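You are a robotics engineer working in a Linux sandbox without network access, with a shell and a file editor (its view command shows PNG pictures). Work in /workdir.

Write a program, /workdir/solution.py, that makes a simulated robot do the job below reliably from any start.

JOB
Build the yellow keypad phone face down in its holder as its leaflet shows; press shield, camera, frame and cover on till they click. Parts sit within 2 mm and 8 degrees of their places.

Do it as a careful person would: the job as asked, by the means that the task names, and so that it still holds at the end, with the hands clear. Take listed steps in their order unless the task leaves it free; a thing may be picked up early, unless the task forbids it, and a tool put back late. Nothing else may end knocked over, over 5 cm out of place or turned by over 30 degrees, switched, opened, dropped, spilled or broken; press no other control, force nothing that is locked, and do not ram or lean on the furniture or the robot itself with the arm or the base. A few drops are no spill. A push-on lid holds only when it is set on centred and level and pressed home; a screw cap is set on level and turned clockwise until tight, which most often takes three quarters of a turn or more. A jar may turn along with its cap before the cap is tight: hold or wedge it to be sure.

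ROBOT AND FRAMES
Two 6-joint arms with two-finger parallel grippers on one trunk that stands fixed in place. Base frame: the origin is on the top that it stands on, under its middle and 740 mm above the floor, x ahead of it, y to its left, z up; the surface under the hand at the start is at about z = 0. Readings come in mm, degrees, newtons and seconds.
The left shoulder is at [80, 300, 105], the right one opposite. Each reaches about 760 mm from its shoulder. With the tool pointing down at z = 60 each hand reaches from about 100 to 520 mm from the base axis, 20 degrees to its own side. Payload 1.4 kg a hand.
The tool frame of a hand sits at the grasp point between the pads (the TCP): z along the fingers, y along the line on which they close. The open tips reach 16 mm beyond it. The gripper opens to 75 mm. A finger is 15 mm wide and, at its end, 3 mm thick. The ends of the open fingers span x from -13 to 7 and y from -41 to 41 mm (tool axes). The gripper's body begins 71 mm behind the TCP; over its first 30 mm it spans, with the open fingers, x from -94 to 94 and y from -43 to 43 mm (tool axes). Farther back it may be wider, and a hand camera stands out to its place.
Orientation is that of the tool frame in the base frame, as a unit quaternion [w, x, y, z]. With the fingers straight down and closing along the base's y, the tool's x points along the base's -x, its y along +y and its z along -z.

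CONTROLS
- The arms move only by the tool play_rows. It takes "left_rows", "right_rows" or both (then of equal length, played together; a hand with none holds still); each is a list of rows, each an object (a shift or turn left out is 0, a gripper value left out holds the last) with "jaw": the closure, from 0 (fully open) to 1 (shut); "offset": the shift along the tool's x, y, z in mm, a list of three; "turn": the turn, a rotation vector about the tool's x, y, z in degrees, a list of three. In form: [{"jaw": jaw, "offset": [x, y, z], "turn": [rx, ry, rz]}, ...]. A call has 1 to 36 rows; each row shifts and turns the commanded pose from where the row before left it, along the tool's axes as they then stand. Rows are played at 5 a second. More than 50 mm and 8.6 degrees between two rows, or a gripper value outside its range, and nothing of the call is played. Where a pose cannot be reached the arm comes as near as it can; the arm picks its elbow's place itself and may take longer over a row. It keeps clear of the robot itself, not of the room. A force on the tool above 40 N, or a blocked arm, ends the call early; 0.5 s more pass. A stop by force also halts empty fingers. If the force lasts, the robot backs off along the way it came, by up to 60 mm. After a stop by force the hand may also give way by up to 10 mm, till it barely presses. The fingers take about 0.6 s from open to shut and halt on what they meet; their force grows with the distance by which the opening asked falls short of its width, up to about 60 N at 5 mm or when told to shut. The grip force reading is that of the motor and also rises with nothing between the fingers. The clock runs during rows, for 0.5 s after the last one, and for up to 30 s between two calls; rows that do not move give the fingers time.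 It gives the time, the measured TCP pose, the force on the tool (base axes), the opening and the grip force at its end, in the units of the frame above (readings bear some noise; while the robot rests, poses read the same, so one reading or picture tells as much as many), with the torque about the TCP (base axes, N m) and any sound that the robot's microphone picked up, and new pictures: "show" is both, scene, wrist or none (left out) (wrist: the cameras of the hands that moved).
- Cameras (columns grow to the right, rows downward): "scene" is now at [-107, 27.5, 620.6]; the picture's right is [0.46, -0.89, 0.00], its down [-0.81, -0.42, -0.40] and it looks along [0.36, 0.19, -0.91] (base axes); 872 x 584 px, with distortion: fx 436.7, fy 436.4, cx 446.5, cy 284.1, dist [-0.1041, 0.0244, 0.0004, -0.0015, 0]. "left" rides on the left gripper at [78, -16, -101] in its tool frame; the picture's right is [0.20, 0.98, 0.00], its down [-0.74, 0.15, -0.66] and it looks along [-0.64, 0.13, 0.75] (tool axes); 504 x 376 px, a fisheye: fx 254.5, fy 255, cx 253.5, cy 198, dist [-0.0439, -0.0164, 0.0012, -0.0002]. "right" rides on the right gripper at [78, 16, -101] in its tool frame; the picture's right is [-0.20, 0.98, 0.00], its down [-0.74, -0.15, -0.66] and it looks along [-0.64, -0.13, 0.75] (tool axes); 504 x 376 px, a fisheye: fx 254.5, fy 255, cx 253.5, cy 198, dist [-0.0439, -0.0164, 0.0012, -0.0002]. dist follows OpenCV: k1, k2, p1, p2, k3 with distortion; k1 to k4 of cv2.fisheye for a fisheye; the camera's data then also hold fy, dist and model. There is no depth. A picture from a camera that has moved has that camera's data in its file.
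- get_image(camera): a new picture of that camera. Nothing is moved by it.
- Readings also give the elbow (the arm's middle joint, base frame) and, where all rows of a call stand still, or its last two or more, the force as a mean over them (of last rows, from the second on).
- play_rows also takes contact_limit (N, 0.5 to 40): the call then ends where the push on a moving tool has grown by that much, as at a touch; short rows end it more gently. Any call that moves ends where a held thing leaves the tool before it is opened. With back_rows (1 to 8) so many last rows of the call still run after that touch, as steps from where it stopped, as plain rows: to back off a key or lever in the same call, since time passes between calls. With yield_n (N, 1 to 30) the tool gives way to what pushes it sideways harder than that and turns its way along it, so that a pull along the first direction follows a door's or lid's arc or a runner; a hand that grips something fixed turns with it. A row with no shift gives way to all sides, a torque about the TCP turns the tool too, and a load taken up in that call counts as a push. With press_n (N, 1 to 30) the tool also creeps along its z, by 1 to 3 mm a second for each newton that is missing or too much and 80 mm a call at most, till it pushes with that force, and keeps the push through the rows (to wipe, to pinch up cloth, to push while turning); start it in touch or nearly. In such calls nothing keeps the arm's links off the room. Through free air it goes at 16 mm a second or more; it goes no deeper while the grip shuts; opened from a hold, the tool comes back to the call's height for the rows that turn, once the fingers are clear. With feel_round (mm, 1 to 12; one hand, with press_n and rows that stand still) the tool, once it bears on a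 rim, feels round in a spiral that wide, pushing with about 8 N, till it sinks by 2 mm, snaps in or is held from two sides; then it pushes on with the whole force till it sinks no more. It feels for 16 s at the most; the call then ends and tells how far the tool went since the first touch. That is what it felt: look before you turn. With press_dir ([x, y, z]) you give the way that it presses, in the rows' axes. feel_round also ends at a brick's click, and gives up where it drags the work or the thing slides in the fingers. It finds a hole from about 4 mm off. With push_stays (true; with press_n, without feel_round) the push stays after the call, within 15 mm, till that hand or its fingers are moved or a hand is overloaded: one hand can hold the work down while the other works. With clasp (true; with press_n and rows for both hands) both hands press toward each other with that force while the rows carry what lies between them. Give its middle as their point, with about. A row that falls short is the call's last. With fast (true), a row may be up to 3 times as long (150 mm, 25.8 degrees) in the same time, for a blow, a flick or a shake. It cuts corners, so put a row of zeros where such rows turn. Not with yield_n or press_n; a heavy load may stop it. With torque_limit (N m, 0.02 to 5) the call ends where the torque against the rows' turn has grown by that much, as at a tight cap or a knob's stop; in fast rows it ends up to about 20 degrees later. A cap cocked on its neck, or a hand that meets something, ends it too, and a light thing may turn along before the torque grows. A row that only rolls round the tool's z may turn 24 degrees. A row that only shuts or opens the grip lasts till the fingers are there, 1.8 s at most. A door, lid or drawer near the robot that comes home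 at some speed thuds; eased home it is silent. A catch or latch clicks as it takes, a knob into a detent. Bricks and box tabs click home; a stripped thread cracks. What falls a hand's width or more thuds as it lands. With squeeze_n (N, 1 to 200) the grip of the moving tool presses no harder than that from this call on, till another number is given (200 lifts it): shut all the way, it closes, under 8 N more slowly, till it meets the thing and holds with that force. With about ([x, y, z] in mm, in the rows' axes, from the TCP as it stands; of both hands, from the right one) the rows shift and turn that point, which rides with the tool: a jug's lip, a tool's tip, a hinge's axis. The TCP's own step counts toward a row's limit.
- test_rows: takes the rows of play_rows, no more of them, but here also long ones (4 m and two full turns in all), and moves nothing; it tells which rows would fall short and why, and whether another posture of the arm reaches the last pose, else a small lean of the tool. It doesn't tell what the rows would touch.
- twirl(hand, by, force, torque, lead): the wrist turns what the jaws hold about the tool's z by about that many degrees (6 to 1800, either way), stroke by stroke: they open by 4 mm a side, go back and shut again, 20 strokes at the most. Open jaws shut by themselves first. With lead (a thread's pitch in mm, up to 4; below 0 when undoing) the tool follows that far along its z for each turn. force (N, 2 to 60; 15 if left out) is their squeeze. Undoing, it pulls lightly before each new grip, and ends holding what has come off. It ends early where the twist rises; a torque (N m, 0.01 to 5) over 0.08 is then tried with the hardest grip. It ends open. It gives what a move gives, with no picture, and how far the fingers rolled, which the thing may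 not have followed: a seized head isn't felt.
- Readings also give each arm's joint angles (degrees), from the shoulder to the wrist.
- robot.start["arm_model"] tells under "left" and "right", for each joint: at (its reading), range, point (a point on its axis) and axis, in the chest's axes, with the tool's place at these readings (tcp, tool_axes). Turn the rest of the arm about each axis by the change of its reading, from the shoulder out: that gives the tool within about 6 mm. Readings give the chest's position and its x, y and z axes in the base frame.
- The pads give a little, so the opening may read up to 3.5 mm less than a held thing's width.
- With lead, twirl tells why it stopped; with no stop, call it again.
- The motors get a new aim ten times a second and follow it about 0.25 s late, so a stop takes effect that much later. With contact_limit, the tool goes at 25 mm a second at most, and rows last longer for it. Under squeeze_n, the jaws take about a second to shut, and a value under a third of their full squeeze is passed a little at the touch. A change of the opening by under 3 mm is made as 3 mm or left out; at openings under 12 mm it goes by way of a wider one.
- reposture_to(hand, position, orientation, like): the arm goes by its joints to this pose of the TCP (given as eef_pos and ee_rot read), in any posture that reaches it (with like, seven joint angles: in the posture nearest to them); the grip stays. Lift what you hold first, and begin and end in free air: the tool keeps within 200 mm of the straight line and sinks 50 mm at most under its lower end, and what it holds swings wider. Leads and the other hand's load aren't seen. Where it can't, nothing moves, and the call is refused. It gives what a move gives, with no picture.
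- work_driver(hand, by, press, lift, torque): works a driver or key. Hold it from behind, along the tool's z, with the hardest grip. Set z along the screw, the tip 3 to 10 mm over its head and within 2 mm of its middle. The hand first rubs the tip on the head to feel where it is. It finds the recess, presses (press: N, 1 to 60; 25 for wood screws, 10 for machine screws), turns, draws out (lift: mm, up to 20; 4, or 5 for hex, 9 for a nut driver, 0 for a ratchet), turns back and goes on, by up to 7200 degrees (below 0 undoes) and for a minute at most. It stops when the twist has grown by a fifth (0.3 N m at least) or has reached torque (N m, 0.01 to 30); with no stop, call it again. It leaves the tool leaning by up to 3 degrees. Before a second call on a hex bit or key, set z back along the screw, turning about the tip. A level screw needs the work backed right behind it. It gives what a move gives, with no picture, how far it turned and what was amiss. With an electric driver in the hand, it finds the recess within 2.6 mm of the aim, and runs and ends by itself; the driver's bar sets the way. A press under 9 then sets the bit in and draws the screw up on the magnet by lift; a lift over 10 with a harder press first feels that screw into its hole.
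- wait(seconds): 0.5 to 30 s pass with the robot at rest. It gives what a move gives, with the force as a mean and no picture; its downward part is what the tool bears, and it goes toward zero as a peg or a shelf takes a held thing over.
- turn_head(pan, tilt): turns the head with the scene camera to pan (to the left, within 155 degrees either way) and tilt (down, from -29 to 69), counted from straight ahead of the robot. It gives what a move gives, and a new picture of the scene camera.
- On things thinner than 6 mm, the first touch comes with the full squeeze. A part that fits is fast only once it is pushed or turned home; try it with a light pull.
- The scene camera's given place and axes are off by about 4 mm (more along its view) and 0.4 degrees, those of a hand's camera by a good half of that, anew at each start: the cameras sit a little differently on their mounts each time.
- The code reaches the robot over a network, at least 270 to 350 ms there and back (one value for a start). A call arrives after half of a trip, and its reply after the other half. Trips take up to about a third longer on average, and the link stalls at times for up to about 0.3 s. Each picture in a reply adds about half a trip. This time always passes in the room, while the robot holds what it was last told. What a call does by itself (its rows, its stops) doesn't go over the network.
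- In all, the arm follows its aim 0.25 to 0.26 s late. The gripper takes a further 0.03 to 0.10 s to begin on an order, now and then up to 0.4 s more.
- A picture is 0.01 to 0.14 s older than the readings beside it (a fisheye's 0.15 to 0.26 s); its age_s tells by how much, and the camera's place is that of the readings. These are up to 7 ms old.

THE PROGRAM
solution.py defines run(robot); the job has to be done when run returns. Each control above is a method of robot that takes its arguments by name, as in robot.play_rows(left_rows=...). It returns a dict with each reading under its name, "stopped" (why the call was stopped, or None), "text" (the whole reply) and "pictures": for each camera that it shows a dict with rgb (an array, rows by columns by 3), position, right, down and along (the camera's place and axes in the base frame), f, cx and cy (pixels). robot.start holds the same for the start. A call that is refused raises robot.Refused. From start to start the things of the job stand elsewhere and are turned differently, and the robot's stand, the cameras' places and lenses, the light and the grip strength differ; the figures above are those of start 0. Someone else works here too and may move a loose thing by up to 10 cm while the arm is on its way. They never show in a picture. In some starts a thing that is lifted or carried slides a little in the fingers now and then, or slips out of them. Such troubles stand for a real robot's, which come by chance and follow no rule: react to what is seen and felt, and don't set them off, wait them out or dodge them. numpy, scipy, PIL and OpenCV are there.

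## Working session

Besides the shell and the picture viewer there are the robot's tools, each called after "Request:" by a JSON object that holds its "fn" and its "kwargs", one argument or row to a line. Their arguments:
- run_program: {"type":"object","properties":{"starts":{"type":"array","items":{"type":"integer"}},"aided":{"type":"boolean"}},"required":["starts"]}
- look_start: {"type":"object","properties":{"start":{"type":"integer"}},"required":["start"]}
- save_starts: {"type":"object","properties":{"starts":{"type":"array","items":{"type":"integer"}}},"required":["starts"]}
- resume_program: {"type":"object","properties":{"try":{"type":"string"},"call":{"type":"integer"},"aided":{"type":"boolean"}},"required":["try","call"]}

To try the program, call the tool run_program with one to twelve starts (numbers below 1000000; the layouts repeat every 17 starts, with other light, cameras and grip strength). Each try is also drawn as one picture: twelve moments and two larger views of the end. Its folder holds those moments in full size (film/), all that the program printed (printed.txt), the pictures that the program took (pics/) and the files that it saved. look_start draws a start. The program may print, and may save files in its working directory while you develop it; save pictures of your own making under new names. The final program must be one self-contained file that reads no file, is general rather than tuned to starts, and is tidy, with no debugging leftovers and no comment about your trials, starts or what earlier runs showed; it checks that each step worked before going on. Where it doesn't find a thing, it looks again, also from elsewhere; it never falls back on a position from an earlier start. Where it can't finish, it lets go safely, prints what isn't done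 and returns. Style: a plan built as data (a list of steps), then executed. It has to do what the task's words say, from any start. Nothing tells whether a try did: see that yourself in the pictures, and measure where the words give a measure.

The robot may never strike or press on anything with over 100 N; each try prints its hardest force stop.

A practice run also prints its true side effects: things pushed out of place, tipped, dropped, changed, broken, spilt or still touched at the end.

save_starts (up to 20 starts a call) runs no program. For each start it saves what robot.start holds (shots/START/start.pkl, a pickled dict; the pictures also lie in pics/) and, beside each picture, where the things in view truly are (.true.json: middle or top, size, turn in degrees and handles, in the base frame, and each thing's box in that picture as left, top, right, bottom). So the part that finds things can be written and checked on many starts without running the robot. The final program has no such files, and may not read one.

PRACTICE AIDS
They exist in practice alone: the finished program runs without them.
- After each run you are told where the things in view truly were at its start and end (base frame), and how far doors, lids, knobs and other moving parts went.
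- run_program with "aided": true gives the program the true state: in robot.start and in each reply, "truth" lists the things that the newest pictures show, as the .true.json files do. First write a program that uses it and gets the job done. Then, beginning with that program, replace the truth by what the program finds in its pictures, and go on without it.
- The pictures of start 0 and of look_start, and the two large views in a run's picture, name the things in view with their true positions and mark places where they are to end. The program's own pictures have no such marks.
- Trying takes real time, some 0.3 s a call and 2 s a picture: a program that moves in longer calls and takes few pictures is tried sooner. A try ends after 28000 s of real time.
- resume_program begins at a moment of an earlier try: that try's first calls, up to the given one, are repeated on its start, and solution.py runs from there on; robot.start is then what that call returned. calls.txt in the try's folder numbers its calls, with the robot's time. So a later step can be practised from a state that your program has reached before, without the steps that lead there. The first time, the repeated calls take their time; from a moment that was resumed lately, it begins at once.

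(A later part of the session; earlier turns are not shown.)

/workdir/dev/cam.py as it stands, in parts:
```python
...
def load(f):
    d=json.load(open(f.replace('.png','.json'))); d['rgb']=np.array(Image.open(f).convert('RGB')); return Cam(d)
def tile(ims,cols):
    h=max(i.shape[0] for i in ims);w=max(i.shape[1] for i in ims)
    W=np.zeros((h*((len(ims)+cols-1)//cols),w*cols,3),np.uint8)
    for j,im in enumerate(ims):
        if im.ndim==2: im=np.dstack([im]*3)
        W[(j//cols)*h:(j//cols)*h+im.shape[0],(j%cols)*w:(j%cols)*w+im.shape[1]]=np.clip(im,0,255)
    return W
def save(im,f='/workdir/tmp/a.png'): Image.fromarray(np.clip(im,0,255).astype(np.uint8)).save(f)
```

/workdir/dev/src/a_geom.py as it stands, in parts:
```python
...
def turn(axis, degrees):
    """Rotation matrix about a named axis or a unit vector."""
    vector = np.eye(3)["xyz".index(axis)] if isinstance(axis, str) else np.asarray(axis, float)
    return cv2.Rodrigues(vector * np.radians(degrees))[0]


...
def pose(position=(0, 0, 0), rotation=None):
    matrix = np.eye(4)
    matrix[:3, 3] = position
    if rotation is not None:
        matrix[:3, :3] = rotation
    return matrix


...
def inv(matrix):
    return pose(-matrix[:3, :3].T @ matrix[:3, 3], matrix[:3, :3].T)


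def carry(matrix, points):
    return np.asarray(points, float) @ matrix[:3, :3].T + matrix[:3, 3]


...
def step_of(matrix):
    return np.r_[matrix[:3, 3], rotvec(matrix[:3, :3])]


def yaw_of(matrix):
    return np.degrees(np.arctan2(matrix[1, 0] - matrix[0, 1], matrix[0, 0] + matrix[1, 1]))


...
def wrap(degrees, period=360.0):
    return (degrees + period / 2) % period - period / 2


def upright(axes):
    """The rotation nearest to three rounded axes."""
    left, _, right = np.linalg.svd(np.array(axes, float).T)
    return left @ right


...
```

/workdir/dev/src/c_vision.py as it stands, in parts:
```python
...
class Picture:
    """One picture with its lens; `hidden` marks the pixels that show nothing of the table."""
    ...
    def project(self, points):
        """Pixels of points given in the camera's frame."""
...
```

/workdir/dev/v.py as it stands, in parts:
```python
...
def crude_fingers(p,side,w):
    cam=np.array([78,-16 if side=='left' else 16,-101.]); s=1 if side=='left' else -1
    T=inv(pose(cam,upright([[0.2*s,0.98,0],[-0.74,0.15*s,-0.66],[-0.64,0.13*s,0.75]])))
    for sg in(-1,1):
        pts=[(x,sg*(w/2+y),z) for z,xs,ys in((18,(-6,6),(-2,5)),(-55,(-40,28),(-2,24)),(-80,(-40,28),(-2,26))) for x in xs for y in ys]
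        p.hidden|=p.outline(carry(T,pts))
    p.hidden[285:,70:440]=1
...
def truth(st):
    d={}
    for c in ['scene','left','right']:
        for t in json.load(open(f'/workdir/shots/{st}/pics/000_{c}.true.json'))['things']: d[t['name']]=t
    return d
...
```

```bash
cd /workdir/dev; df -h /workdir | tail -1; cat > src/d_chain.py <<'EOF'
# ---------------------------------------------------------------- kinematics

TIP = 16.0                               # mm from the TCP to the finger ends
DOWN = np.diag([-1.0, 1.0, -1.0])        # fingers down, closing along y, camera on the near side


def hand_pose(tips, yaw, pitch=0.0):
    """The TCP pose with the finger ends at a point, turned by yaw and leaning away from the camera by pitch."""
    return pose(tips, turn("z", yaw) @ turn("y", -pitch) @ DOWN) @ pose((0, 0, -TIP))


class Chain:
    """Forward and inverse kinematics of one arm."""

    def __init__(self, start, side):
        model = start["arm_model"][side]
        chest = pose(start["chest position"], upright(start["chest axes"]))
        self.joints = [index for index, axis in enumerate(model["axis"]) if any(axis)]
        self.rest = np.array(model["at"])[self.joints]
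        self.limits = np.array(model["range"])[self.joints]
        self.points = carry(chest, np.array(model["point"])[self.joints])
        axes = np.array(model["axis"])[self.joints] @ chest[:3, :3].T
        self.axes = axes / np.linalg.norm(axes, axis=1, keepdims=True)
        self.tool = chest @ pose(model["tcp"], upright(model["tool_axes"]))

    def forward(self, angles):
        """The TCP pose, and each joint's axis and a point on it."""
        link, axes, points = np.eye(4), [], []
        for axis, point, angle in zip(self.axes, self.points, angles - self.rest):
            axes.append(link[:3, :3] @ axis)
            points.append(carry(link, point))
            spin = turn(axis, angle)
            link = link @ pose(point - spin @ point, spin)
        return link @ self.tool, np.array(axes), np.array(points)

    def tcp(self, angles):
        return self.forward(angles)[0]

    def jacobian(self, angles, frame=np.eye(4)):
        """The small step, in its own axes, that a frame fixed to the tool takes for a degree of each joint."""
        tcp, axes, points = self.forward(angles)
        place = tcp @ frame
        shifts = np.cross(axes, place[:3, 3] - points) * np.pi / 180
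        return np.vstack([(shifts @ place[:3, :3]).T, (axes @ place[:3, :3]).T])

    def solve(self, goal, angles=None):
        """Joint angles for a TCP pose whatever their limits, or None."""
        if angles is None:
            bearing = np.degrees(np.arctan2(*(goal[:2, 3] - self.points[0, :2])[::-1]))
            swing = (bearing - yaw_of(self.tool @ pose(rotation=DOWN))) * self.axes[0, 2]
            roll = wrap(yaw_of(goal @ pose(rotation=DOWN)) - bearing) * self.axes[-1, 2]
            angles = self.rest + (swing, 0, 20, -20, 0, roll)
        weights = np.array([1, 1, 1, 3, 3, 3])
        for _ in range(25):
            error = step_of(inv(self.tcp(angles)) @ goal) * weights
            if np.abs(error).max() < 0.02:
                return angles
            slope = self.jacobian(angles) * weights[:, None]
            change = np.linalg.solve(slope.T @ slope + 0.02 * np.eye(6), slope.T @ error)
            angles = angles + change * min(1, 25 / np.abs(change).max())
        return None

    def room(self, angles):
        """Degrees left to the nearest end of a joint."""
        return -99.0 if angles is None else np.minimum(angles - self.limits[:, 0], self.limits[:, 1] - angles).min()
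EOF
cat > reach.py <<'EOF'
from v import *
exec(open('src/d_chain.py').read())
st=pickle.load(open('/workdir/shots/0/start.pkl','rb'))
C={s:Chain(st,s) for s in('left','right')}
def minpitch(s,p,yaw):
    for pitch in (0,5,10,15,20,25,30,35,-5,-10,-15,-20):
        if all(C[s].room(C[s].solve(hand_pose((p[0],p[1],p[2]+h),yaw,pitch)))>3 for h in(0,25)): return pitch
    return None
t=time.time()
for k in range(17):
    T=truth(k)
    print(k,' '.join('%s(%d,%d,%d|%d)'%(n.split()[1][:4],*T[n]['centre'],T[n]['yaw']) for n in('display module','shield can','torch lamp','front shell','battery cover','blue earpiece','sim card') if n in T))
for name,p in (('A holder',(350,165,28)),('A top',(405,165,33)),('A bot',(298,165,33)),('B holder',(350,-30,28)),('B top',(405,-30,33)),('C holder',(365,-130,28)),('C top',(420,-130,33)),('A sim',(483,-25,13)),('A spk',(445,-27,13)),('A ear',(255,-37,13)),('A bat',(441,50,13))):
    print(name,{s:[minpitch(s,p,y) for y in(0,90,180,-90)] for s in C})
print(time.time()-t)
EOF
python reach.py
```

```text
/dev/vda        252G  2.1G   80G   3% /
0 modu(162,165,2|-85) can(425,242,2|-6) lamp(457,-27,8|88) shel(295,276,18|-74) cove(222,524,17|-74) earp(255,-37,15|-87) card(483,-25,13|-87)
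1 modu(455,-30,6|-140) can(230,27,2|141) lamp(347,-212,8|-12) shel(387,94,18|-84) cove(361,351,17|-84) earp(156,-218,15|-94) card(384,-233,13|-94)
2 modu(500,-19,10|174) can(118,17,2|-123) lamp(512,253,2|-177) shel(331,293,18|-77) cove(272,544,17|-77) earp(253,-7,15|-90) card(482,-7,16|-90)
3 modu(182,-55,2|-36) can(211,-121,2|-55) lamp(205,-221,2|-97) shel(370,-18,18|-88) cove(362,240,17|-88) earp(254,-319,15|-91) card(482,-322,13|-91)
4 modu(135,-206,5|100) can(483,-122,2|33) lamp(485,-22,2|-89) shel(368,91,18|-92) cove(377,349,17|-92) earp(183,-210,15|-87) card(411,-200,13|-87)
5 modu(125,-135,2|-56) can(252,-270,8|86) lamp(189,-299,2|-135) shel(218,36,18|-100) cove(261,290,17|-100) earp(242,-247,15|-90) card(470,-248,13|-90)
6 modu(122,-184,2|-43) can(483,-332,8|-36) lamp(408,9,8|17) shel(416,-39,18|-92) cove(423,219,17|-92) earp(260,-307,15|-91) card(488,-310,13|-91)
7 modu(180,-50,2|91) can(496,28,2|4) lamp(446,8,2|-40) shel(302,115,18|-70) cove(215,358,17|-70) earp(253,-207,15|-90) card(481,-207,13|-90)
8 modu(374,-263,14|117) can(471,-354,11|1) lamp(489,-120,2|-32) shel(259,-18,18|-79) cove(208,235,17|-79) earp(258,-304,15|-98) card(484,-335,13|-98)
9 modu(224,34,2|-152) can(486,-42,2|74) lamp(445,-80,2|87) shel(411,99,18|-86) cove(392,357,17|-86) earp(149,-197,15|-93) card(376,-207,13|-93)
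10 modu(156,266,2|23) can(122,89,2|2) lamp(228,-54,8|-1) shel(324,299,18|-100) cove(369,553,17|-100) earp(246,-36,15|-88) card(474,-28,13|-88)
11 modu(480,-18,2|47) can(241,109,2|115) lamp(186,-78,2|144) shel(386,108,18|-84) cove(360,365,17|-84) earp(266,-224,15|-82) card(492,-193,13|-82)
12 modu(414,-402,2|174) can(445,-92,2|-63) lamp(169,-113,2|22) shel(248,-8,18|-87) cove(235,249,17|-87) earp(253,-307,15|-90) card(481,-307,13|-90)
13 modu(466,289,2|165) can(406,-118,2|31) lamp(290,19,8|-111) shel(295,268,18|-86) cove(278,525,17|-86) earp(188,-27,15|-86) card(415,-11,13|-86)
14 modu(407,33,2|-98) can(416,-377,2|-29) shel(214,11,18|-101) cove(262,264,17|-101) earp(248,-297,15|-95) card(476,-317,13|-95)
15 modu(164,-205,2|-173) can(388,-77,2|13) shel(256,-31,18|-93) cove(269,227,17|-93) earp(265,-307,15|-91) card(493,-311,13|-91)
16 modu(390,-301,2|111) can(226,48,2|112) lamp(288,29,2|-23) shel(367,93,18|-94) cove(387,350,17|-94) earp(253,-207,15|-90) card(481,-207,13|-90)
A holder {'left': [0, 0, None, 0], 'right': [35, 25, -20, None]}
A top {'left': [0, 0, None, 0], 'right': [None, 35, None, None]}
A bot {'left': [0, 0, None, 0], 'right': [30, 20, -15, None]}
B holder {'left': [0, None, None, 0], 'right': [0, 0, None, None]}
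B top {'left': [10, None, None, 10], 'right': [5, 0, None, None]}
C holder {'left': [25, None, None, 20], 'right': [0, 0, None, 0]}
C top {'left': [35, None, None, 30], 'right': [0, 0, None, 0]}
A sim {'left': [20, None, None, 25], 'right': [15, 15, None, -15]}
A spk {'left': [15, None, None, 15], 'right': [5, 5, None, None]}
A ear {'left': [0, None, 0, 0], 'right': [0, 0, -10, None]}
A bat {'left': [5, -10, None, 0], 'right': [20, 20, None, None]}
2.342099666595459
```

```bash
cd /workdir/dev; cat > head.py <<'EOF'
import cv2
import numpy as np
from scipy.spatial.transform import Rotation
import pickle, time
SIDE_SHADE=0.65; TRUST=1.0
EOF
cat > x_collect.py <<'EOF'
LOG=[]
def slim(o):
    d={k:v for k,v in o.items() if k not in('pictures',)}
    d['pictures']={c:dict(p,rgb=cv2.imencode('.png',np.asarray(p['rgb']))[1].tobytes()) for c,p in (o.get('pictures') or {}).items()}
    return d
DRAG=np.array([0.35,0.65,0.42,0.4,0.5,0.5]); SAG=np.array([0,0.2,0,0,0,0])
class Arm:
    def __init__(s,robot,side):
        s.robot,s.side=robot,side; s.chain=Chain(robot.start,side); s.note(robot.start); s.aim=s.angles.copy()
    def note(s,o):
        s.reply=o; a=np.array(o[s.side+'_joint angles'])[s.chain.joints]
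        e=carry(inv(s.chain.tcp(a)),o[s.side+'_eef_pos']); s.angles=a+np.linalg.pinv(s.chain.jacobian(a)[:3])@e
    def rows(s,path):
        rows=[]; here=s.chain.tcp(s.aim)
        for q in path:
            there=s.chain.tcp(q); st=step_of(inv(here)@there); rows.append({'offset':st[:3].tolist(),'turn':st[3:].tolist()}); here=there
        return rows
    def path(s,goal,mm=42,deg=7.5):
        n=1
        while True:
            path=[s.aim+(goal-s.aim)*(i+1)/n for i in range(n)]
            if all(np.linalg.norm(r['offset'])<mm and np.linalg.norm(r['turn'])<deg for r in s.rows(path)): return path
            n+=1+n//4
    def go(s,T,tag,jaw=None,show=False,relax=True,hold=1):
        q=s.chain.solve(T)
        if s.chain.room(q)<2: print('skip',tag); return False
        way=np.sign(q-s.angles)*(np.abs(q-s.angles)>0.08); edge=q-SAG+way*DRAG
        path=s.path(edge)+[edge]*hold+([q-SAG] if relax else [])
        rows=s.rows(path); before=s.angles.copy()
        if jaw is not None: rows[0]['jaw']=jaw
        if len(rows)>36: print('long',tag); return False
        if 'every row is in reach' not in s.robot.test_rows(**{s.side+'_rows':rows})['text']: print('blocked',tag,s.side); return False
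        o=s.robot.play_rows(**{s.side+'_rows':rows},**({'show':'wrist'} if show else {})); s.note(o); s.aim=path[-1]
        bad=bool(o['stopped']) or 'out of reach' in o['text']
        LOG.append(dict(tag=tag,side=s.side,goal=q,edge=edge,before=before,angles=s.angles.copy(),bad=bad,o=slim(o),n=len(rows)))
        if bad: s.aim=s.angles.copy(); print('BAD',tag,o['stopped'])
        return True
def run(robot):
    t0=time.time(); rng=np.random.default_rng(int(robot.start['left_eef_pos'][0]*10))
    A={s:Arm(robot,s) for s in('left','right')}; sg={'left':1,'right':-1}
    T={t['name']:t for t in robot.start['truth']}
    def learn(o):
        for t in o.get('truth') or []: T[t['name']]=t
    def park(s): A[s].go(hand_pose((235,sg[s]*420,170),sg[s]*30),'park',show=False)
    for s in A: park(s)
    for pan,tilt in((20,60),(-15,60)):
        o=robot.turn_head(pan=pan,tilt=tilt); learn(o); LOG.append(dict(tag='scene',side='scene',o=slim(o)))
    for s in A:
        a=A[s]; z=100 if s=='left' else 118
        for x,y,pitch in ((215,330,0),(400,300,10),(400,90,15),(205,70,0)):
            if a.go(hand_pose((x,sg[s]*y,z),0,pitch),'survey',show=True): learn(a.reply)
        park(s)
    hy=T['front shell']['centre'][1]; hold=np.array([350,165,28.] if hy>200 else [350,-30,28.] if hy>80 else [365,-130,28.])
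    def option(p,yaws,sides):
        for pitch in(0,5,10,15,20,25):
            for s in sides:
                for y in yaws:
                    if all(A[s].chain.room(A[s].chain.solve(hand_pose(p+(0,0,h),y,pitch)))>3 for h in(15,50)): return s,y,pitch
    cur=[None]
    def visit(name,p,yaws,sides,heights=(45,18)):
        r=option(p,yaws,sides)
        if r is None: print('no way',name); return
        s,y,pitch=r; a=A[s]
        if cur[0] not in(None,s):
            b=A[cur[0]]; b.go(pose((0,0,60))@b.chain.tcp(b.angles),'up'); park(cur[0])
        else:
            z=a.chain.tcp(a.angles)[2,3]
            if z<80: a.go(pose((0,0,80-z))@a.chain.tcp(a.angles),'up')
        cur[0]=s
        for h in heights:
            if not a.go(hand_pose(p+(0,0,h)+rng.normal(size=3)*[3,3,0],y+rng.normal()*2,pitch),name,jaw=float(rng.uniform(0.1,0.8)),show=True): break
    top=lambda n:np.array([*T[n]['centre'][:2],T[n]['foot_top_z'][1]],float)
    for n in('battery cover','inner frame','circuit board','front shell'):
        if n in T: visit(n,top(n),[T[n]['yaw']+90],['left','right'],(20,))
    visit('holder',hold,[0],['left'],(55,22)); visit('holder',hold,[-70],['left'],(25,))
    loose=[n for n in('display module','shield can','torch lamp') if n in T]
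    for n in sorted(loose,key=lambda n:-T[n]['centre'][1]):
        ys=sorted(wrap(T[n]['yaw']+90*np.arange(4)),key=abs); sides=['left','right'] if T[n]['centre'][1]>0 else['right','left']
        visit(n,top(n),ys[:3],sides,(60,22)); visit(n,top(n),ys[1:3],sides,(25,))
    for n in('rubber keypad','blue earpiece','square camera','vibration motor','ringer speaker','sim card','green battery'):
        if n in T: visit(n,top(n),[T[n]['yaw']+90],['left','right'] if hy>200 else['right'],(20,))
    if hy<200: visit('holder',hold,[0],['right'],(55,22)); visit('holder',hold,[80],['right'],(25,))
    print('real',time.time()-t0,'sim',LOG[-1]['o']['time'])
    pickle.dump((LOG,slim(robot.start),T),open('log.pkl','wb'))
EOF
cat head.py src/a_geom.py src/d_chain.py x_collect.py > ../solution.py; python -c "import ast;ast.parse(open('/workdir/solution.py').read())"
```

```text
(no output)
```

Request:
{"fn": "run_program", "kwargs": {
  "starts": [0,1,2,3,4,5,6,8,10,12,13,14],
  "aided": true
}}

```text
start 0: the program ran to its end; ended at 104 s after 80 calls; force stops 0; side effects: none; picture: runs/008_start0/film.png
truly, at the start (base frame, mm): front shell middle [295.0, 276.0, 18.0], turned -74.0 degrees; rubber keypad middle [273.0, 41.0, 16.0], turned -87.0 degrees; display module middle [162.0, 165.0, 2.0], turned -85.0 degrees; blue earpiece middle [255.0, -37.0, 15.0], turned -87.0 degrees; circuit board middle [271.0, 359.0, 15.0], turned -74.0 degrees; torch lamp middle [457.0, -27.0, 8.0], turned 88.0 degrees; vibration motor middle [405.0, -29.0, 16.0], turned -87.0 degrees; ringer speaker middle [445.0, -27.0, 15.0], turned -87.0 degrees; sim card middle [483.0, -25.0, 13.0], turned -87.0 degrees; green battery middle [441.0, 50.0, 16.0],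 turned -87.0 degrees; shield can middle [425.0, 242.0, 2.0], turned -6.0 degrees; square camera middle [330.0, -33.0, 15.0], turned -87.0 degrees; inner frame middle [247.0, 442.0, 18.0], turned -74.0 degrees; battery cover middle [222.0, 524.0, 17.0], turned -74.0 degrees; screen bracket middle [425.0, -264.0, 9.0], turned -90.0 degrees; dimmer knob middle [365.0, -242.0, 9.0], turned -90.0 degrees
truly, at the end (base frame, mm): front shell middle [295.0, 276.0, 18.0], turned -74.0 degrees; rubber keypad middle [273.0, 41.0, 16.0], turned -87.0 degrees; display module middle [162.0, 165.0, 2.0], turned -85.0 degrees; blue earpiece middle [255.0, -37.0, 15.0], turned -87.0 degrees; circuit board middle [271.0, 359.0, 15.0], turned -74.0 degrees; torch lamp middle [457.0, -27.0, 8.0], turned 88.0 degrees; vibration motor middle [405.0, -29.0, 16.0], turned -87.0 degrees; ringer speaker middle [445.0, -27.0, 15.0], turned -87.0 degrees; sim card middle [483.0, -25.0, 13.0], turned -87.0 degrees; green battery middle [441.0, 50.0, 16.0], turned -87.0 degrees; shield can middle [425.0, 242.0, 2.0], turned -6.0 degrees; square camera middle [330.0, -33.0, 15.0], turned -87.0 degrees; inner frame middle [247.0, 442.0, 18.0], turned -74.0 degrees; battery cover middle [222.0, 524.0, 17.0], turned -74.0 degrees; adapter ring middle [240.0, -98.0, 12.0], turned -90.0 degrees; clamp nut middle [315.0, -105.0, 12.0], turned -90.0 degrees
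skip park
skip park
skip park
blocked survey right
skip park
skip park
skip torch lamp
skip park
blocked square camera left
skip up
skip park
blocked vibration motor right
blocked ringer speaker right
blocked sim card right
skip up
skip park
blocked green battery left
real 160.94780349731445 sim 101.5

start 1: the program ran to its end; ended at 113 s after 98 calls; force stops 0; side effects: none; picture: runs/008_start1/film.png
truly, at the start (base frame, mm): front shell middle [387.0, 94.0, 18.0], turned -84.0 degrees; rubber keypad middle [184.0, -143.0, 16.0], turned -94.0 degrees; display module middle [455.0, -30.0, 6.0], turned -140.0 degrees; blue earpiece middle [156.0, -218.0, 15.0], turned -94.0 degrees; circuit board middle [378.0, 179.0, 15.0], turned -84.0 degrees; torch lamp middle [347.0, -212.0, 8.0], turned -12.0 degrees; vibration motor middle [306.0, -228.0, 16.0], turned -94.0 degrees; ringer speaker middle [346.0, -231.0, 15.0], turned -94.0 degrees; sim card middle [384.0, -233.0, 13.0], turned -94.0 degrees; green battery middle [351.0, -154.0, 16.0], turned -94.0 degrees; shield can middle [230.0, 27.0, 2.0], turned 141.0 degrees; square camera middle [231.0, -223.0, 15.0], turned -94.0 degrees; inner frame middle [369.0, 265.0, 18.0], turned -84.0 degrees; battery cover middle [361.0, 351.0, 17.0], turned -84.0 degrees; zoom lens middle [330.0, -372.0, 48.0], turned -90.0 degrees; housing rack middle [374.0, 222.0, 7.0], turned -84.0 degrees
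truly, at the end (base frame, mm): front shell middle [387.0, 94.0, 18.0], turned -84.0 degrees; rubber keypad middle [184.0, -143.0, 16.0], turned -94.0 degrees; display module middle [455.0, -30.0, 6.0], turned -140.0 degrees; blue earpiece middle [156.0, -218.0, 15.0], turned -94.0 degrees; circuit board middle [378.0, 179.0, 15.0], turned -84.0 degrees; torch lamp middle [347.0, -212.0, 8.0], turned -12.0 degrees; vibration motor middle [306.0, -228.0, 16.0], turned -94.0 degrees; ringer speaker middle [346.0, -231.0, 15.0], turned -94.0 degrees; sim card middle [384.0, -233.0, 13.0], turned -94.0 degrees; green battery middle [351.0, -154.0, 16.0], turned -94.0 degrees; shield can middle [230.0, 27.0, 2.0], turned 141.0 degrees; square camera middle [231.0, -223.0, 15.0], turned -94.0 degrees; inner frame middle [369.0, 265.0, 18.0], turned -84.0 degrees; battery cover middle [361.0, 351.0, 17.0], turned -84.0 degrees; small parts rack middle [271.0, -184.0, 7.0], turned -94.0 degrees; housing rack middle [374.0, 222.0, 7.0], turned -84.0 degrees
skip park
skip park
skip park
blocked survey right
skip park
blocked holder left
blocked holder left
blocked shield can left
skip park
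skip up
skip park
blocked display module left
skip park
blocked holder right
real 160.71391248703003 sim 112.0

start 2: the program ran to its end; ended at 89 s after 76 calls; force stops 0; side effects: none; picture: runs/008_start2/film.png
truly, at the start (base frame, mm): front shell middle [331.0, 293.0, 18.0], turned -77.0 degrees; rubber keypad middle [275.0, 70.0, 16.0], turned -90.0 degrees; display module middle [500.0, -19.0, 10.0], turned 174.0 degrees; blue earpiece middle [253.0, -7.0, 15.0], turned -90.0 degrees; circuit board middle [311.0, 377.0, 15.0], turned -77.0 degrees; torch lamp middle [512.0, 253.0, 2.0], turned -177.0 degrees; vibration motor middle [403.0, -7.0, 16.0], turned -90.0 degrees; ringer speaker middle [443.0, -7.0, 15.0], turned -90.0 degrees; sim card middle [482.0, -7.0, 16.0], turned -90.0 degrees; green battery middle [443.0, 70.0, 16.0], turned -90.0 degrees; shield can middle [118.0, 17.0, 2.0], turned -123.0 degrees; square camera middle [328.0, -7.0, 15.0], turned -90.0 degrees; inner frame middle [292.0, 461.0, 18.0], turned -77.0 degrees; battery cover middle [272.0, 544.0, 17.0], turned -77.0 degrees; screen bracket middle [425.0, -264.0, 9.0], turned -90.0 degrees; dimmer knob middle [365.0, -242.0, 9.0], turned -90.0 degrees
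truly, at the end (base frame, mm): front shell middle [331.0, 293.0, 18.0], turned -77.0 degrees; rubber keypad middle [275.0, 70.0, 16.0], turned -90.0 degrees; display module middle [500.0, -19.0, 10.0], turned 174.0 degrees; blue earpiece middle [253.0, -7.0, 15.0], turned -90.0 degrees; circuit board middle [311.0, 377.0, 15.0], turned -77.0 degrees; vibration motor middle [403.0, -7.0, 16.0], turned -90.0 degrees; ringer speaker middle [443.0, -7.0, 15.0], turned -90.0 degrees; sim card middle [482.0, -7.0, 16.0], turned -90.0 degrees; green battery middle [443.0, 70.0, 16.0], turned -90.0 degrees; shield can middle [118.0, 17.0, 2.0], turned -123.0 degrees; square camera middle [328.0, -7.0, 15.0], turned -90.0 degrees; inner frame middle [292.0, 461.0, 18.0], turned -77.0 degrees; battery cover middle [272.0, 544.0, 17.0], turned -77.0 degrees; small parts rack middle [365.0, 35.0, 7.0], turned -90.0 degrees; solder paste middle [535.0, -165.0, 20.0], turned -90.0 degrees; adapter ring middle [240.0, -98.0, 12.0], turned -90.0 degrees
skip park
skip park
skip park
blocked survey right
skip park
skip up
blocked shield can left
skip up
blocked shield can left
skip up
skip park
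skip up
skip park
blocked square camera left
skip park
blocked vibration motor right
skip up
skip park
blocked ringer speaker left
blocked sim card left
blocked green battery left
real 144.47957754135132 sim 87.9

start 3: the program ran to its end; ended at 122 s after 94 calls; force stops 0; side effects: none; picture: runs/008_start3/film.png
truly, at the start (base frame, mm): front shell middle [370.0, -18.0, 18.0], turned -88.0 degrees; rubber keypad middle [277.0, -243.0, 16.0], turned -91.0 degrees; display module middle [182.0, -55.0, 2.0], turned -36.0 degrees; blue earpiece middle [254.0, -319.0, 15.0], turned -91.0 degrees; circuit board middle [367.0, 68.0, 15.0], turned -88.0 degrees; torch lamp middle [205.0, -221.0, 2.0], turned -97.0 degrees; vibration motor middle [404.0, -321.0, 16.0], turned -91.0 degrees; ringer speaker middle [444.0, -322.0, 15.0], turned -91.0 degrees; sim card middle [482.0, -322.0, 13.0], turned -91.0 degrees; green battery middle [445.0, -245.0, 16.0], turned -91.0 degrees; shield can middle [211.0, -121.0, 2.0], turned -55.0 degrees; square camera middle [329.0, -320.0, 15.0], turned -91.0 degrees; inner frame middle [365.0, 154.0, 18.0], turned -88.0 degrees; battery cover middle [362.0, 240.0, 17.0], turned -88.0 degrees; small parts rack middle [367.0, -279.0, 7.0], turned -91.0 degrees; sim tray packet middle [305.0, 375.0, 14.0], turned -15.0 degrees
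truly, at the end (base frame, mm): front shell middle [370.0, -18.0, 18.0], turned -88.0 degrees; rubber keypad middle [277.0, -243.0, 16.0], turned -91.0 degrees; display module middle [182.0, -55.0, 2.0], turned -36.0 degrees; blue earpiece middle [254.0, -319.0, 15.0], turned -91.0 degrees; circuit board middle [367.0, 68.0, 15.0], turned -88.0 degrees; torch lamp middle [205.0, -221.0, 2.0], turned -97.0 degrees; vibration motor middle [404.0, -321.0, 16.0], turned -91.0 degrees; ringer speaker middle [444.0, -322.0, 15.0], turned -91.0 degrees; sim card middle [482.0, -322.0, 13.0], turned -91.0 degrees; green battery middle [445.0, -245.0, 16.0], turned -91.0 degrees; shield can middle [211.0, -121.0, 2.0], turned -55.0 degrees; square camera middle [329.0, -320.0, 15.0], turned -91.0 degrees; inner frame middle [365.0, 154.0, 18.0], turned -88.0 degrees; battery cover middle [362.0, 240.0, 17.0], turned -88.0 degrees; housing rack middle [366.0, 111.0, 7.0], turned -88.0 degrees; small parts rack middle [367.0, -279.0, 7.0], turned -91.0 degrees
skip park
skip park
skip park
blocked survey right
skip park
skip park
blocked front shell right
no way holder
skip up
skip park
blocked holder left
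skip up
skip park
blocked display module right
real 169.84685492515564 sim 121.8

start 4: the program ran to its end; ended at 110 s after 92 calls; force stops 0; side effects: none; picture: runs/008_start4/film.png
truly, at the start (base frame, mm): front shell middle [368.0, 91.0, 18.0], turned -92.0 degrees; rubber keypad middle [202.0, -132.0, 16.0], turned -87.0 degrees; display module middle [135.0, -206.0, 5.0], turned 100.0 degrees; blue earpiece middle [183.0, -210.0, 15.0], turned -87.0 degrees; circuit board middle [371.0, 177.0, 15.0], turned -92.0 degrees; torch lamp middle [485.0, -22.0, 2.0], turned -89.0 degrees; vibration motor middle [333.0, -203.0, 16.0], turned -87.0 degrees; ringer speaker middle [373.0, -201.0, 15.0], turned -87.0 degrees; sim card middle [411.0, -200.0, 13.0], turned -87.0 degrees; green battery middle [370.0, -125.0, 16.0], turned -87.0 degrees; shield can middle [483.0, -122.0, 2.0], turned 33.0 degrees; square camera middle [258.0, -206.0, 15.0], turned -87.0 degrees; inner frame middle [374.0, 263.0, 18.0], turned -92.0 degrees; battery cover middle [377.0, 349.0, 17.0], turned -92.0 degrees; zoom lens middle [330.0, -372.0, 48.0], turned -90.0 degrees; housing rack middle [373.0, 220.0, 7.0], turned -92.0 degrees
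truly, at the end (base frame, mm): front shell middle [368.0, 91.0, 18.0], turned -92.0 degrees; rubber keypad middle [202.0, -132.0, 16.0], turned -87.0 degrees; display module middle [135.0, -206.0, 5.0], turned 100.0 degrees; blue earpiece middle [183.0, -210.0, 15.0], turned -87.0 degrees; circuit board middle [371.0, 177.0, 15.0], turned -92.0 degrees; torch lamp middle [454.0, -76.0, 2.0], turned -89.0 degrees; vibration motor middle [333.0, -203.0, 16.0], turned -87.0 degrees; ringer speaker middle [373.0, -201.0, 15.0], turned -87.0 degrees; sim card middle [411.0, -200.0, 13.0], turned -87.0 degrees; green battery middle [370.0, -125.0, 16.0], turned -87.0 degrees; shield can middle [483.0, -122.0, 2.0], turned 33.0 degrees; square camera middle [258.0, -206.0, 15.0], turned -87.0 degrees; inner frame middle [374.0, 263.0, 18.0], turned -92.0 degrees; battery cover middle [377.0, 349.0, 17.0], turned -92.0 degrees; small parts rack middle [293.0, -163.0, 7.0], turned -87.0 degrees; housing rack middle [373.0, 220.0, 7.0], turned -92.0 degrees
skip park
skip park
skip park
blocked survey right
skip park
blocked holder left
blocked holder left
skip up
skip park
skip up
skip up
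skip up
blocked display module right
blocked holder right
blocked holder right
real 157.9676570892334 sim 109.9

start 5: the program ran to its end; ended at 115 s after 96 calls; force stops 0; side effects: none; picture: runs/008_start5/film.png
truly, at the start (base frame, mm): front shell middle [218.0, 36.0, 18.0], turned -100.0 degrees; rubber keypad middle [264.0, -170.0, 16.0], turned -90.0 degrees; display module middle [125.0, -135.0, 2.0], turned -56.0 degrees; blue earpiece middle [242.0, -247.0, 15.0], turned -90.0 degrees; circuit board middle [232.0, 120.0, 15.0], turned -100.0 degrees; torch lamp middle [189.0, -299.0, 2.0], turned -135.0 degrees; vibration motor middle [392.0, -248.0, 16.0], turned -90.0 degrees; ringer speaker middle [432.0, -248.0, 15.0], turned -90.0 degrees; sim card middle [470.0, -248.0, 13.0], turned -90.0 degrees; green battery middle [432.0, -171.0, 16.0], turned -90.0 degrees; shield can middle [252.0, -270.0, 8.0], turned 86.0 degrees; square camera middle [317.0, -248.0, 15.0], turned -90.0 degrees; inner frame middle [247.0, 205.0, 18.0], turned -100.0 degrees; battery cover middle [261.0, 290.0, 17.0], turned -100.0 degrees; clamp nut middle [315.0, -355.0, 12.0], turned -90.0 degrees; small parts rack middle [354.0, -206.0, 7.0], turned -90.0 degrees
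truly, at the end (base frame, mm): front shell middle [218.0, 36.0, 18.0], turned -100.0 degrees; rubber keypad middle [264.0, -170.0, 16.0], turned -90.0 degrees; display module middle [125.0, -135.0, 2.0], turned -56.0 degrees; blue earpiece middle [242.0, -247.0, 15.0], turned -90.0 degrees; circuit board middle [232.0, 120.0, 15.0], turned -100.0 degrees; vibration motor middle [392.0, -248.0, 16.0], turned -90.0 degrees; ringer speaker middle [432.0, -248.0, 15.0], turned -90.0 degrees; sim card middle [470.0, -248.0, 13.0], turned -90.0 degrees; green battery middle [432.0, -171.0, 16.0], turned -90.0 degrees; shield can middle [252.0, -270.0, 8.0], turned 86.0 degrees; square camera middle [317.0, -248.0, 15.0], turned -90.0 degrees; inner frame middle [247.0, 205.0, 18.0], turned -100.0 degrees; battery cover middle [261.0, 290.0, 17.0], turned -100.0 degrees; small parts rack middle [354.0, -206.0, 7.0], turned -90.0 degrees; housing rack middle [239.0, 163.0, 7.0], turned -100.0 degrees; clamp nut middle [315.0, -355.0, 12.0], turned -90.0 degrees
skip park
skip park
skip park
blocked survey right
skip park
blocked front shell left
no way holder
blocked holder left
skip park
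blocked torch lamp right
real 162.29668045043945 sim 114.8

start 6: the program ran to its end; ended at 107 s after 87 calls; force stops 0; side effects: none; picture: runs/008_start6/film.png
truly, at the start (base frame, mm): front shell middle [416.0, -39.0, 18.0], turned -92.0 degrees; rubber keypad middle [283.0, -230.0, 16.0], turned -91.0 degrees; display module middle [122.0, -184.0, 2.0], turned -43.0 degrees; blue earpiece middle [260.0, -307.0, 15.0], turned -91.0 degrees; circuit board middle [418.0, 47.0, 15.0], turned -92.0 degrees; torch lamp middle [408.0, 9.0, 8.0], turned 17.0 degrees; vibration motor middle [410.0, -309.0, 16.0], turned -91.0 degrees; ringer speaker middle [450.0, -309.0, 15.0], turned -91.0 degrees; sim card middle [488.0, -310.0, 13.0], turned -91.0 degrees; green battery middle [451.0, -232.0, 16.0], turned -91.0 degrees; shield can middle [483.0, -332.0, 8.0], turned -36.0 degrees; square camera middle [335.0, -308.0, 15.0], turned -91.0 degrees; inner frame middle [420.0, 133.0, 18.0], turned -92.0 degrees; battery cover middle [423.0, 219.0, 17.0], turned -92.0 degrees; small parts rack middle [372.0, -266.0, 7.0], turned -91.0 degrees; sim tray packet middle [305.0, 375.0, 14.0], turned -15.0 degrees
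truly, at the end (base frame, mm): front shell middle [416.0, -39.0, 18.0], turned -92.0 degrees; rubber keypad middle [283.0, -230.0, 16.0], turned -91.0 degrees; display module middle [122.0, -184.0, 2.0], turned -43.0 degrees; blue earpiece middle [260.0, -307.0, 15.0], turned -91.0 degrees; circuit board middle [418.0, 47.0, 15.0], turned -92.0 degrees; torch lamp middle [408.0, 9.0, 8.0], turned 17.0 degrees; vibration motor middle [410.0, -309.0, 16.0], turned -91.0 degrees; ringer speaker middle [450.0, -309.0, 15.0], turned -91.0 degrees; sim card middle [488.0, -310.0, 13.0], turned -91.0 degrees; green battery middle [451.0, -232.0, 16.0], turned -91.0 degrees; shield can middle [483.0, -332.0, 8.0], turned -36.0 degrees; square camera middle [335.0, -308.0, 15.0], turned -91.0 degrees; inner frame middle [420.0, 133.0, 18.0], turned -92.0 degrees; battery cover middle [423.0, 219.0, 17.0], turned -92.0 degrees; housing rack middle [419.0, 90.0, 7.0], turned -92.0 degrees; small parts rack middle [372.0, -266.0, 7.0], turned -91.0 degrees
skip park
skip park
skip park
blocked survey right
skip park
skip up
skip park
blocked front shell right
no way holder
skip up
skip park
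blocked holder left
skip up
skip park
blocked torch lamp right
blocked torch lamp right
real 171.18271255493164 sim 106.8

start 8: the program ran to its end; ended at 112 s after 91 calls; force stops 0; side effects: none; picture: runs/008_start8/film.png
truly, at the start (base frame, mm): front shell middle [259.0, -18.0, 18.0], turned -79.0 degrees; rubber keypad middle [290.0, -231.0, 16.0], turned -98.0 degrees; display module middle [374.0, -263.0, 14.0], turned 117.0 degrees; blue earpiece middle [258.0, -304.0, 15.0], turned -98.0 degrees; circuit board middle [242.0, 66.0, 15.0], turned -79.0 degrees; torch lamp middle [489.0, -120.0, 2.0], turned -32.0 degrees; vibration motor middle [406.0, -324.0, 16.0], turned -98.0 degrees; ringer speaker middle [446.0, -330.0, 15.0], turned -98.0 degrees; sim card middle [484.0, -335.0, 13.0], turned -98.0 degrees; green battery middle [456.0, -254.0, 16.0], turned -98.0 degrees; shield can middle [471.0, -354.0, 11.0], turned 1.0 degrees; square camera middle [332.0, -314.0, 15.0], turned -98.0 degrees; inner frame middle [225.0, 151.0, 18.0], turned -79.0 degrees; battery cover middle [208.0, 235.0, 17.0], turned -79.0 degrees; small parts rack middle [374.0, -278.0, 7.0], turned -98.0 degrees; sim tray packet middle [305.0, 375.0, 14.0], turned -15.0 degrees
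truly, at the end (base frame, mm): front shell middle [259.0, -18.0, 18.0], turned -79.0 degrees; rubber keypad middle [290.0, -231.0, 16.0], turned -98.0 degrees; display module middle [374.0, -263.0, 14.0], turned 117.0 degrees; blue earpiece middle [258.0, -304.0, 15.0], turned -98.0 degrees; circuit board middle [242.0, 66.0, 15.0], turned -79.0 degrees; torch lamp middle [489.0, -120.0, 2.0], turned -32.0 degrees; vibration motor middle [406.0, -324.0, 16.0], turned -98.0 degrees; ringer speaker middle [446.0, -330.0, 15.0], turned -98.0 degrees; sim card middle [484.0, -335.0, 13.0], turned -98.0 degrees; green battery middle [456.0, -254.0, 16.0], turned -98.0 degrees; shield can middle [471.0, -354.0, 11.0], turned 1.0 degrees; square camera middle [332.0, -314.0, 15.0], turned -98.0 degrees; inner frame middle [225.0, 151.0, 18.0], turned -79.0 degrees; battery cover middle [208.0, 235.0, 17.0], turned -79.0 degrees; housing rack middle [234.0, 108.0, 7.0], turned -79.0 degrees; small parts rack middle [374.0, -278.0, 7.0], turned -98.0 degrees
skip park
skip park
skip park
blocked survey right
skip park
blocked front shell left
no way holder
blocked holder left
skip park
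skip torch lamp
skip shield can
real 167.60318064689636 sim 111.7

start 10: the program ran to its end; ended at 113 s after 88 calls; force stops 0; side effects: none; picture: runs/008_start10/film.png
truly, at the start (base frame, mm): front shell middle [324.0, 299.0, 18.0], turned -100.0 degrees; rubber keypad middle [265.0, 42.0, 16.0], turned -88.0 degrees; display module middle [156.0, 266.0, 2.0], turned 23.0 degrees; blue earpiece middle [246.0, -36.0, 15.0], turned -88.0 degrees; circuit board middle [339.0, 384.0, 15.0], turned -100.0 degrees; torch lamp middle [228.0, -54.0, 8.0], turned -1.0 degrees; vibration motor middle [396.0, -30.0, 16.0], turned -88.0 degrees; ringer speaker middle [436.0, -29.0, 15.0], turned -88.0 degrees; sim card middle [474.0, -28.0, 13.0], turned -88.0 degrees; green battery middle [433.0, 48.0, 16.0], turned -88.0 degrees; shield can middle [122.0, 89.0, 2.0], turned 2.0 degrees; square camera middle [321.0, -33.0, 15.0], turned -88.0 degrees; inner frame middle [354.0, 469.0, 18.0], turned -100.0 degrees; battery cover middle [369.0, 553.0, 17.0], turned -100.0 degrees; screen bracket middle [425.0, -264.0, 9.0], turned -90.0 degrees; dimmer knob middle [365.0, -242.0, 9.0], turned -90.0 degrees
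truly, at the end (base frame, mm): front shell middle [324.0, 299.0, 18.0], turned -100.0 degrees; rubber keypad middle [265.0, 42.0, 16.0], turned -88.0 degrees; display module middle [156.0, 266.0, 2.0], turned 23.0 degrees; blue earpiece middle [246.0, -36.0, 15.0], turned -88.0 degrees; circuit board middle [339.0, 384.0, 15.0], turned -100.0 degrees; torch lamp middle [228.0, -54.0, 8.0], turned -1.0 degrees; vibration motor middle [396.0, -30.0, 16.0], turned -88.0 degrees; ringer speaker middle [436.0, -29.0, 15.0], turned -88.0 degrees; sim card middle [474.0, -28.0, 13.0], turned -88.0 degrees; green battery middle [433.0, 48.0, 16.0], turned -88.0 degrees; shield can middle [122.0, 89.0, 2.0], turned 2.0 degrees; square camera middle [321.0, -33.0, 15.0], turned -88.0 degrees; inner frame middle [354.0, 469.0, 18.0], turned -100.0 degrees; battery cover middle [369.0, 553.0, 17.0], turned -100.0 degrees; small parts rack middle [356.0, 10.0, 7.0], turned -88.0 degrees; solder paste middle [535.0, -165.0, 20.0], turned -90.0 degrees
skip park
skip park
skip park
blocked survey right
skip park
blocked display module left
skip park
skip park
blocked rubber keypad left
blocked blue earpiece left
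blocked square camera left
skip park
skip up
skip park
blocked green battery left
real 171.5344648361206 sim 112.0

start 12: the program ran to its end; ended at 128 s after 101 calls; force stops 0; side effects: none; picture: runs/008_start12/film.png
truly, at the start (base frame, mm): front shell middle [248.0, -8.0, 18.0], turned -87.0 degrees; rubber keypad middle [275.0, -230.0, 16.0], turned -90.0 degrees; display module middle [414.0, -402.0, 2.0], turned 174.0 degrees; blue earpiece middle [253.0, -307.0, 15.0], turned -90.0 degrees; circuit board middle [244.0, 77.0, 15.0], turned -87.0 degrees; torch lamp middle [169.0, -113.0, 2.0], turned 22.0 degrees; vibration motor middle [403.0, -307.0, 16.0], turned -90.0 degrees; ringer speaker middle [443.0, -307.0, 15.0], turned -90.0 degrees; sim card middle [481.0, -307.0, 13.0], turned -90.0 degrees; green battery middle [443.0, -230.0, 16.0], turned -90.0 degrees; shield can middle [445.0, -92.0, 2.0], turned -63.0 degrees; square camera middle [328.0, -307.0, 15.0], turned -90.0 degrees; inner frame middle [239.0, 163.0, 18.0], turned -87.0 degrees; battery cover middle [235.0, 249.0, 17.0], turned -87.0 degrees; small parts rack middle [365.0, -265.0, 7.0], turned -90.0 degrees; sim tray packet middle [305.0, 375.0, 14.0], turned -15.0 degrees
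truly, at the end (base frame, mm): front shell middle [248.0, -8.0, 18.0], turned -87.0 degrees; rubber keypad middle [275.0, -230.0, 16.0], turned -90.0 degrees; blue earpiece middle [253.0, -307.0, 15.0], turned -90.0 degrees; circuit board middle [244.0, 77.0, 15.0], turned -87.0 degrees; torch lamp middle [169.0, -113.0, 2.0], turned 22.0 degrees; vibration motor middle [403.0, -307.0, 16.0], turned -90.0 degrees; ringer speaker middle [443.0, -307.0, 15.0], turned -90.0 degrees; sim card middle [481.0, -307.0, 13.0], turned -90.0 degrees; green battery middle [443.0, -230.0, 16.0], turned -90.0 degrees; shield can middle [445.0, -92.0, 2.0], turned -63.0 degrees; square camera middle [328.0, -307.0, 15.0], turned -90.0 degrees; inner frame middle [239.0, 163.0, 18.0], turned -87.0 degrees; battery cover middle [235.0, 249.0, 17.0], turned -87.0 degrees; small parts rack middle [365.0, -265.0, 7.0], turned -90.0 degrees; housing rack middle [242.0, 120.0, 7.0], turned -87.0 degrees; keypad phone leaflet middle [628.0, -11.0, 133.0], turned -89.0 degrees
skip park
skip park
skip park
blocked survey right
skip park
blocked front shell left
no way holder
blocked holder left
skip park
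real 190.72272491455078 sim 127.6

start 13: the program ran to its end; ended at 107 s after 91 calls; force stops 0; side effects: none; picture: runs/008_start13/film.png
truly, at the start (base frame, mm): front shell middle [295.0, 268.0, 18.0], turned -86.0 degrees; rubber keypad middle [204.0, 52.0, 16.0], turned -86.0 degrees; display module middle [466.0, 289.0, 2.0], turned 165.0 degrees; blue earpiece middle [188.0, -27.0, 15.0], turned -86.0 degrees; circuit board middle [289.0, 353.0, 15.0], turned -86.0 degrees; torch lamp middle [290.0, 19.0, 8.0], turned -111.0 degrees; vibration motor middle [337.0, -17.0, 16.0], turned -86.0 degrees; ringer speaker middle [377.0, -14.0, 15.0], turned -86.0 degrees; sim card middle [415.0, -11.0, 13.0], turned -86.0 degrees; green battery middle [372.0, 63.0, 16.0], turned -86.0 degrees; shield can middle [406.0, -118.0, 2.0], turned 31.0 degrees; square camera middle [262.0, -22.0, 15.0], turned -86.0 degrees; inner frame middle [284.0, 439.0, 18.0], turned -86.0 degrees; battery cover middle [278.0, 525.0, 17.0], turned -86.0 degrees; screen bracket middle [425.0, -264.0, 9.0], turned -90.0 degrees; dimmer knob middle [365.0, -242.0, 9.0], turned -90.0 degrees
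truly, at the end (base frame, mm): front shell middle [295.0, 268.0, 18.0], turned -86.0 degrees; rubber keypad middle [204.0, 52.0, 16.0], turned -86.0 degrees; display module middle [466.0, 289.0, 2.0], turned 165.0 degrees; blue earpiece middle [188.0, -27.0, 15.0], turned -86.0 degrees; circuit board middle [289.0, 353.0, 15.0], turned -86.0 degrees; torch lamp middle [290.0, 19.0, 8.0], turned -111.0 degrees; vibration motor middle [337.0, -17.0, 16.0], turned -86.0 degrees; ringer speaker middle [377.0, -14.0, 15.0], turned -86.0 degrees; sim card middle [415.0, -11.0, 13.0], turned -86.0 degrees; green battery middle [372.0, 63.0, 16.0], turned -86.0 degrees; shield can middle [406.0, -118.0, 2.0], turned 31.0 degrees; square camera middle [262.0, -22.0, 15.0], turned -86.0 degrees; inner frame middle [284.0, 439.0, 18.0], turned -86.0 degrees; battery cover middle [278.0, 525.0, 17.0], turned -86.0 degrees; zoom lens middle [330.0, -172.0, 48.0], turned -90.0 degrees; adapter ring middle [240.0, -98.0, 12.0], turned -90.0 degrees
skip park
skip park
skip park
blocked survey right
skip park
blocked torch lamp left
skip park
skip park
blocked square camera left
blocked vibration motor left
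blocked ringer speaker left
blocked sim card left
blocked green battery left
real 164.62995862960815 sim 106.1

start 14: the program ran to its end; ended at 115 s after 95 calls; force stops 0; side effects: none; picture: runs/008_start14/film.png
truly, at the start (base frame, mm): front shell middle [214.0, 11.0, 18.0], turned -101.0 degrees; rubber keypad middle [277.0, -222.0, 16.0], turned -95.0 degrees; display module middle [407.0, 33.0, 2.0], turned -98.0 degrees; blue earpiece middle [248.0, -297.0, 15.0], turned -95.0 degrees; circuit board middle [230.0, 95.0, 15.0], turned -101.0 degrees; vibration motor middle [398.0, -310.0, 16.0], turned -95.0 degrees; ringer speaker middle [438.0, -313.0, 15.0], turned -95.0 degrees; sim card middle [476.0, -317.0, 13.0], turned -95.0 degrees; green battery middle [445.0, -237.0, 16.0], turned -95.0 degrees; shield can middle [416.0, -377.0, 2.0], turned -29.0 degrees; square camera middle [323.0, -303.0, 15.0], turned -95.0 degrees; inner frame middle [246.0, 180.0, 18.0], turned -101.0 degrees; battery cover middle [262.0, 264.0, 17.0], turned -101.0 degrees; small parts rack middle [364.0, -265.0, 7.0], turned -95.0 degrees; sim tray packet middle [305.0, 375.0, 14.0], turned -15.0 degrees; clamp nut middle [315.0, -405.0, 12.0], turned -90.0 degrees
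truly, at the end (base frame, mm): front shell middle [214.0, 11.0, 18.0], turned -101.0 degrees; rubber keypad middle [277.0, -222.0, 16.0], turned -95.0 degrees; display module middle [407.0, 33.0, 2.0], turned -98.0 degrees; blue earpiece middle [248.0, -297.0, 15.0], turned -95.0 degrees; circuit board middle [230.0, 95.0, 15.0], turned -101.0 degrees; torch lamp middle [439.0, -347.0, 4.0], turned 151.0 degrees; vibration motor middle [398.0, -310.0, 16.0], turned -95.0 degrees; ringer speaker middle [438.0, -313.0, 15.0], turned -95.0 degrees; sim card middle [476.0, -317.0, 13.0], turned -95.0 degrees; green battery middle [445.0, -237.0, 16.0], turned -95.0 degrees; shield can middle [395.0, -444.0, 2.0], turned -25.0 degrees; square camera middle [323.0, -303.0, 15.0], turned -95.0 degrees; inner frame middle [246.0, 180.0, 18.0], turned -101.0 degrees; battery cover middle [262.0, 264.0, 17.0], turned -101.0 degrees; housing rack middle [238.0, 138.0, 7.0], turned -101.0 degrees; small parts rack middle [364.0, -265.0, 7.0], turned -95.0 degrees
skip park
skip park
skip park
blocked survey right
skip park
blocked front shell left
no way holder
blocked holder left
skip display module
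skip display module
skip park
real 179.00572180747986 sim 114.6
```

```bash
ls /workdir/runs; du -sh /workdir/runs/008_start0
```

```text
002_start1
003_start1
004_start10
005_start13
006_start7
007_start0
007_start1
007_start3
008_start0
008_start1
008_start10
008_start12
008_start13
008_start14
008_start2
008_start3
008_start4
008_start5
008_start6
008_start8
25M	/workdir/runs/008_start0
```

```bash
cd /workdir/dev; cat >> v.py <<'EOF'
exec(open('/workdir/dev/src/d_chain.py').read())
def unslim(p): return dict(p,rgb=cv2.imdecode(np.frombuffer(p['rgb'],np.uint8),1)) if isinstance(p['rgb'],bytes) else p
def views2(folder,scene=False):
    LOG,start,T=pickle.load(open(f'/workdir/runs/{folder}/log.pkl','rb')); out=[]
    for e in LOG:
        for cam,d in e['o']['pictures'].items():
            if (cam=='scene')!=scene: continue
            c=Picture(unslim(d)); c.tag=e['tag']; c.side=cam; c.o={k:v for k,v in e['o'].items() if k!='pictures'}; c.run=folder; c.i=len(out); c.e={k:v for k,v in e.items() if k!='o'}; c.hid0=c.hidden.copy()
            if not scene: crude_fingers(c,cam,c.o[cam+'_width'])
            out.append(c)
    return out,start,T
S8=[0,1,2,3,4,5,6,8,10,12,13,14]
EOF
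cat > t.py <<'EOF'
from v import *
ims={}
for k in S8:
    V,start,T=views2(f'008_start{k}')
    for n in('display module','shield can','torch lamp'):
        L=[p for p in V if p.tag==n]
        for p in L[1:2]:
            uv=p.project(carry(inv(p.read),np.array(T[n]['centre'],float))).astype(int)
            r=75 if n[0]=='d' else 40
            im=cv2.getRectSubPix(p.rgb,(2*r,2*r),(float(uv[0]),float(uv[1])))
            im=cv2.resize(im,(300,300),interpolation=cv2.INTER_CUBIC); im=np.clip(im,0,255).astype(np.uint8); cv2.putText(im,str(k),(2,14),0,0.5,(255,0,255),1)
            ims.setdefault(n,[]).append(im)
save(tile(sum([(v+[v[0]*0]*12)[:12] for v in ims.values()],[]),6))
st=pickle.load(open('/workdir/shots/0/start.pkl','rb')); C=Chain(st,'left')
for a in (((290,430,170),30,30),((260,420,150),30,20),((260,460,150),40,25)): print(C.solve(hand_pose(*a)))
EOF
python t.py
```

```text
[-29.38 -20.06 109.84  60.22  90.31   0.54]
[-31.09 -17.72 110.2   67.54  89.63  -1.02]
[-38.46 -17.76 111.38  61.4   90.65   1.4 ]
```

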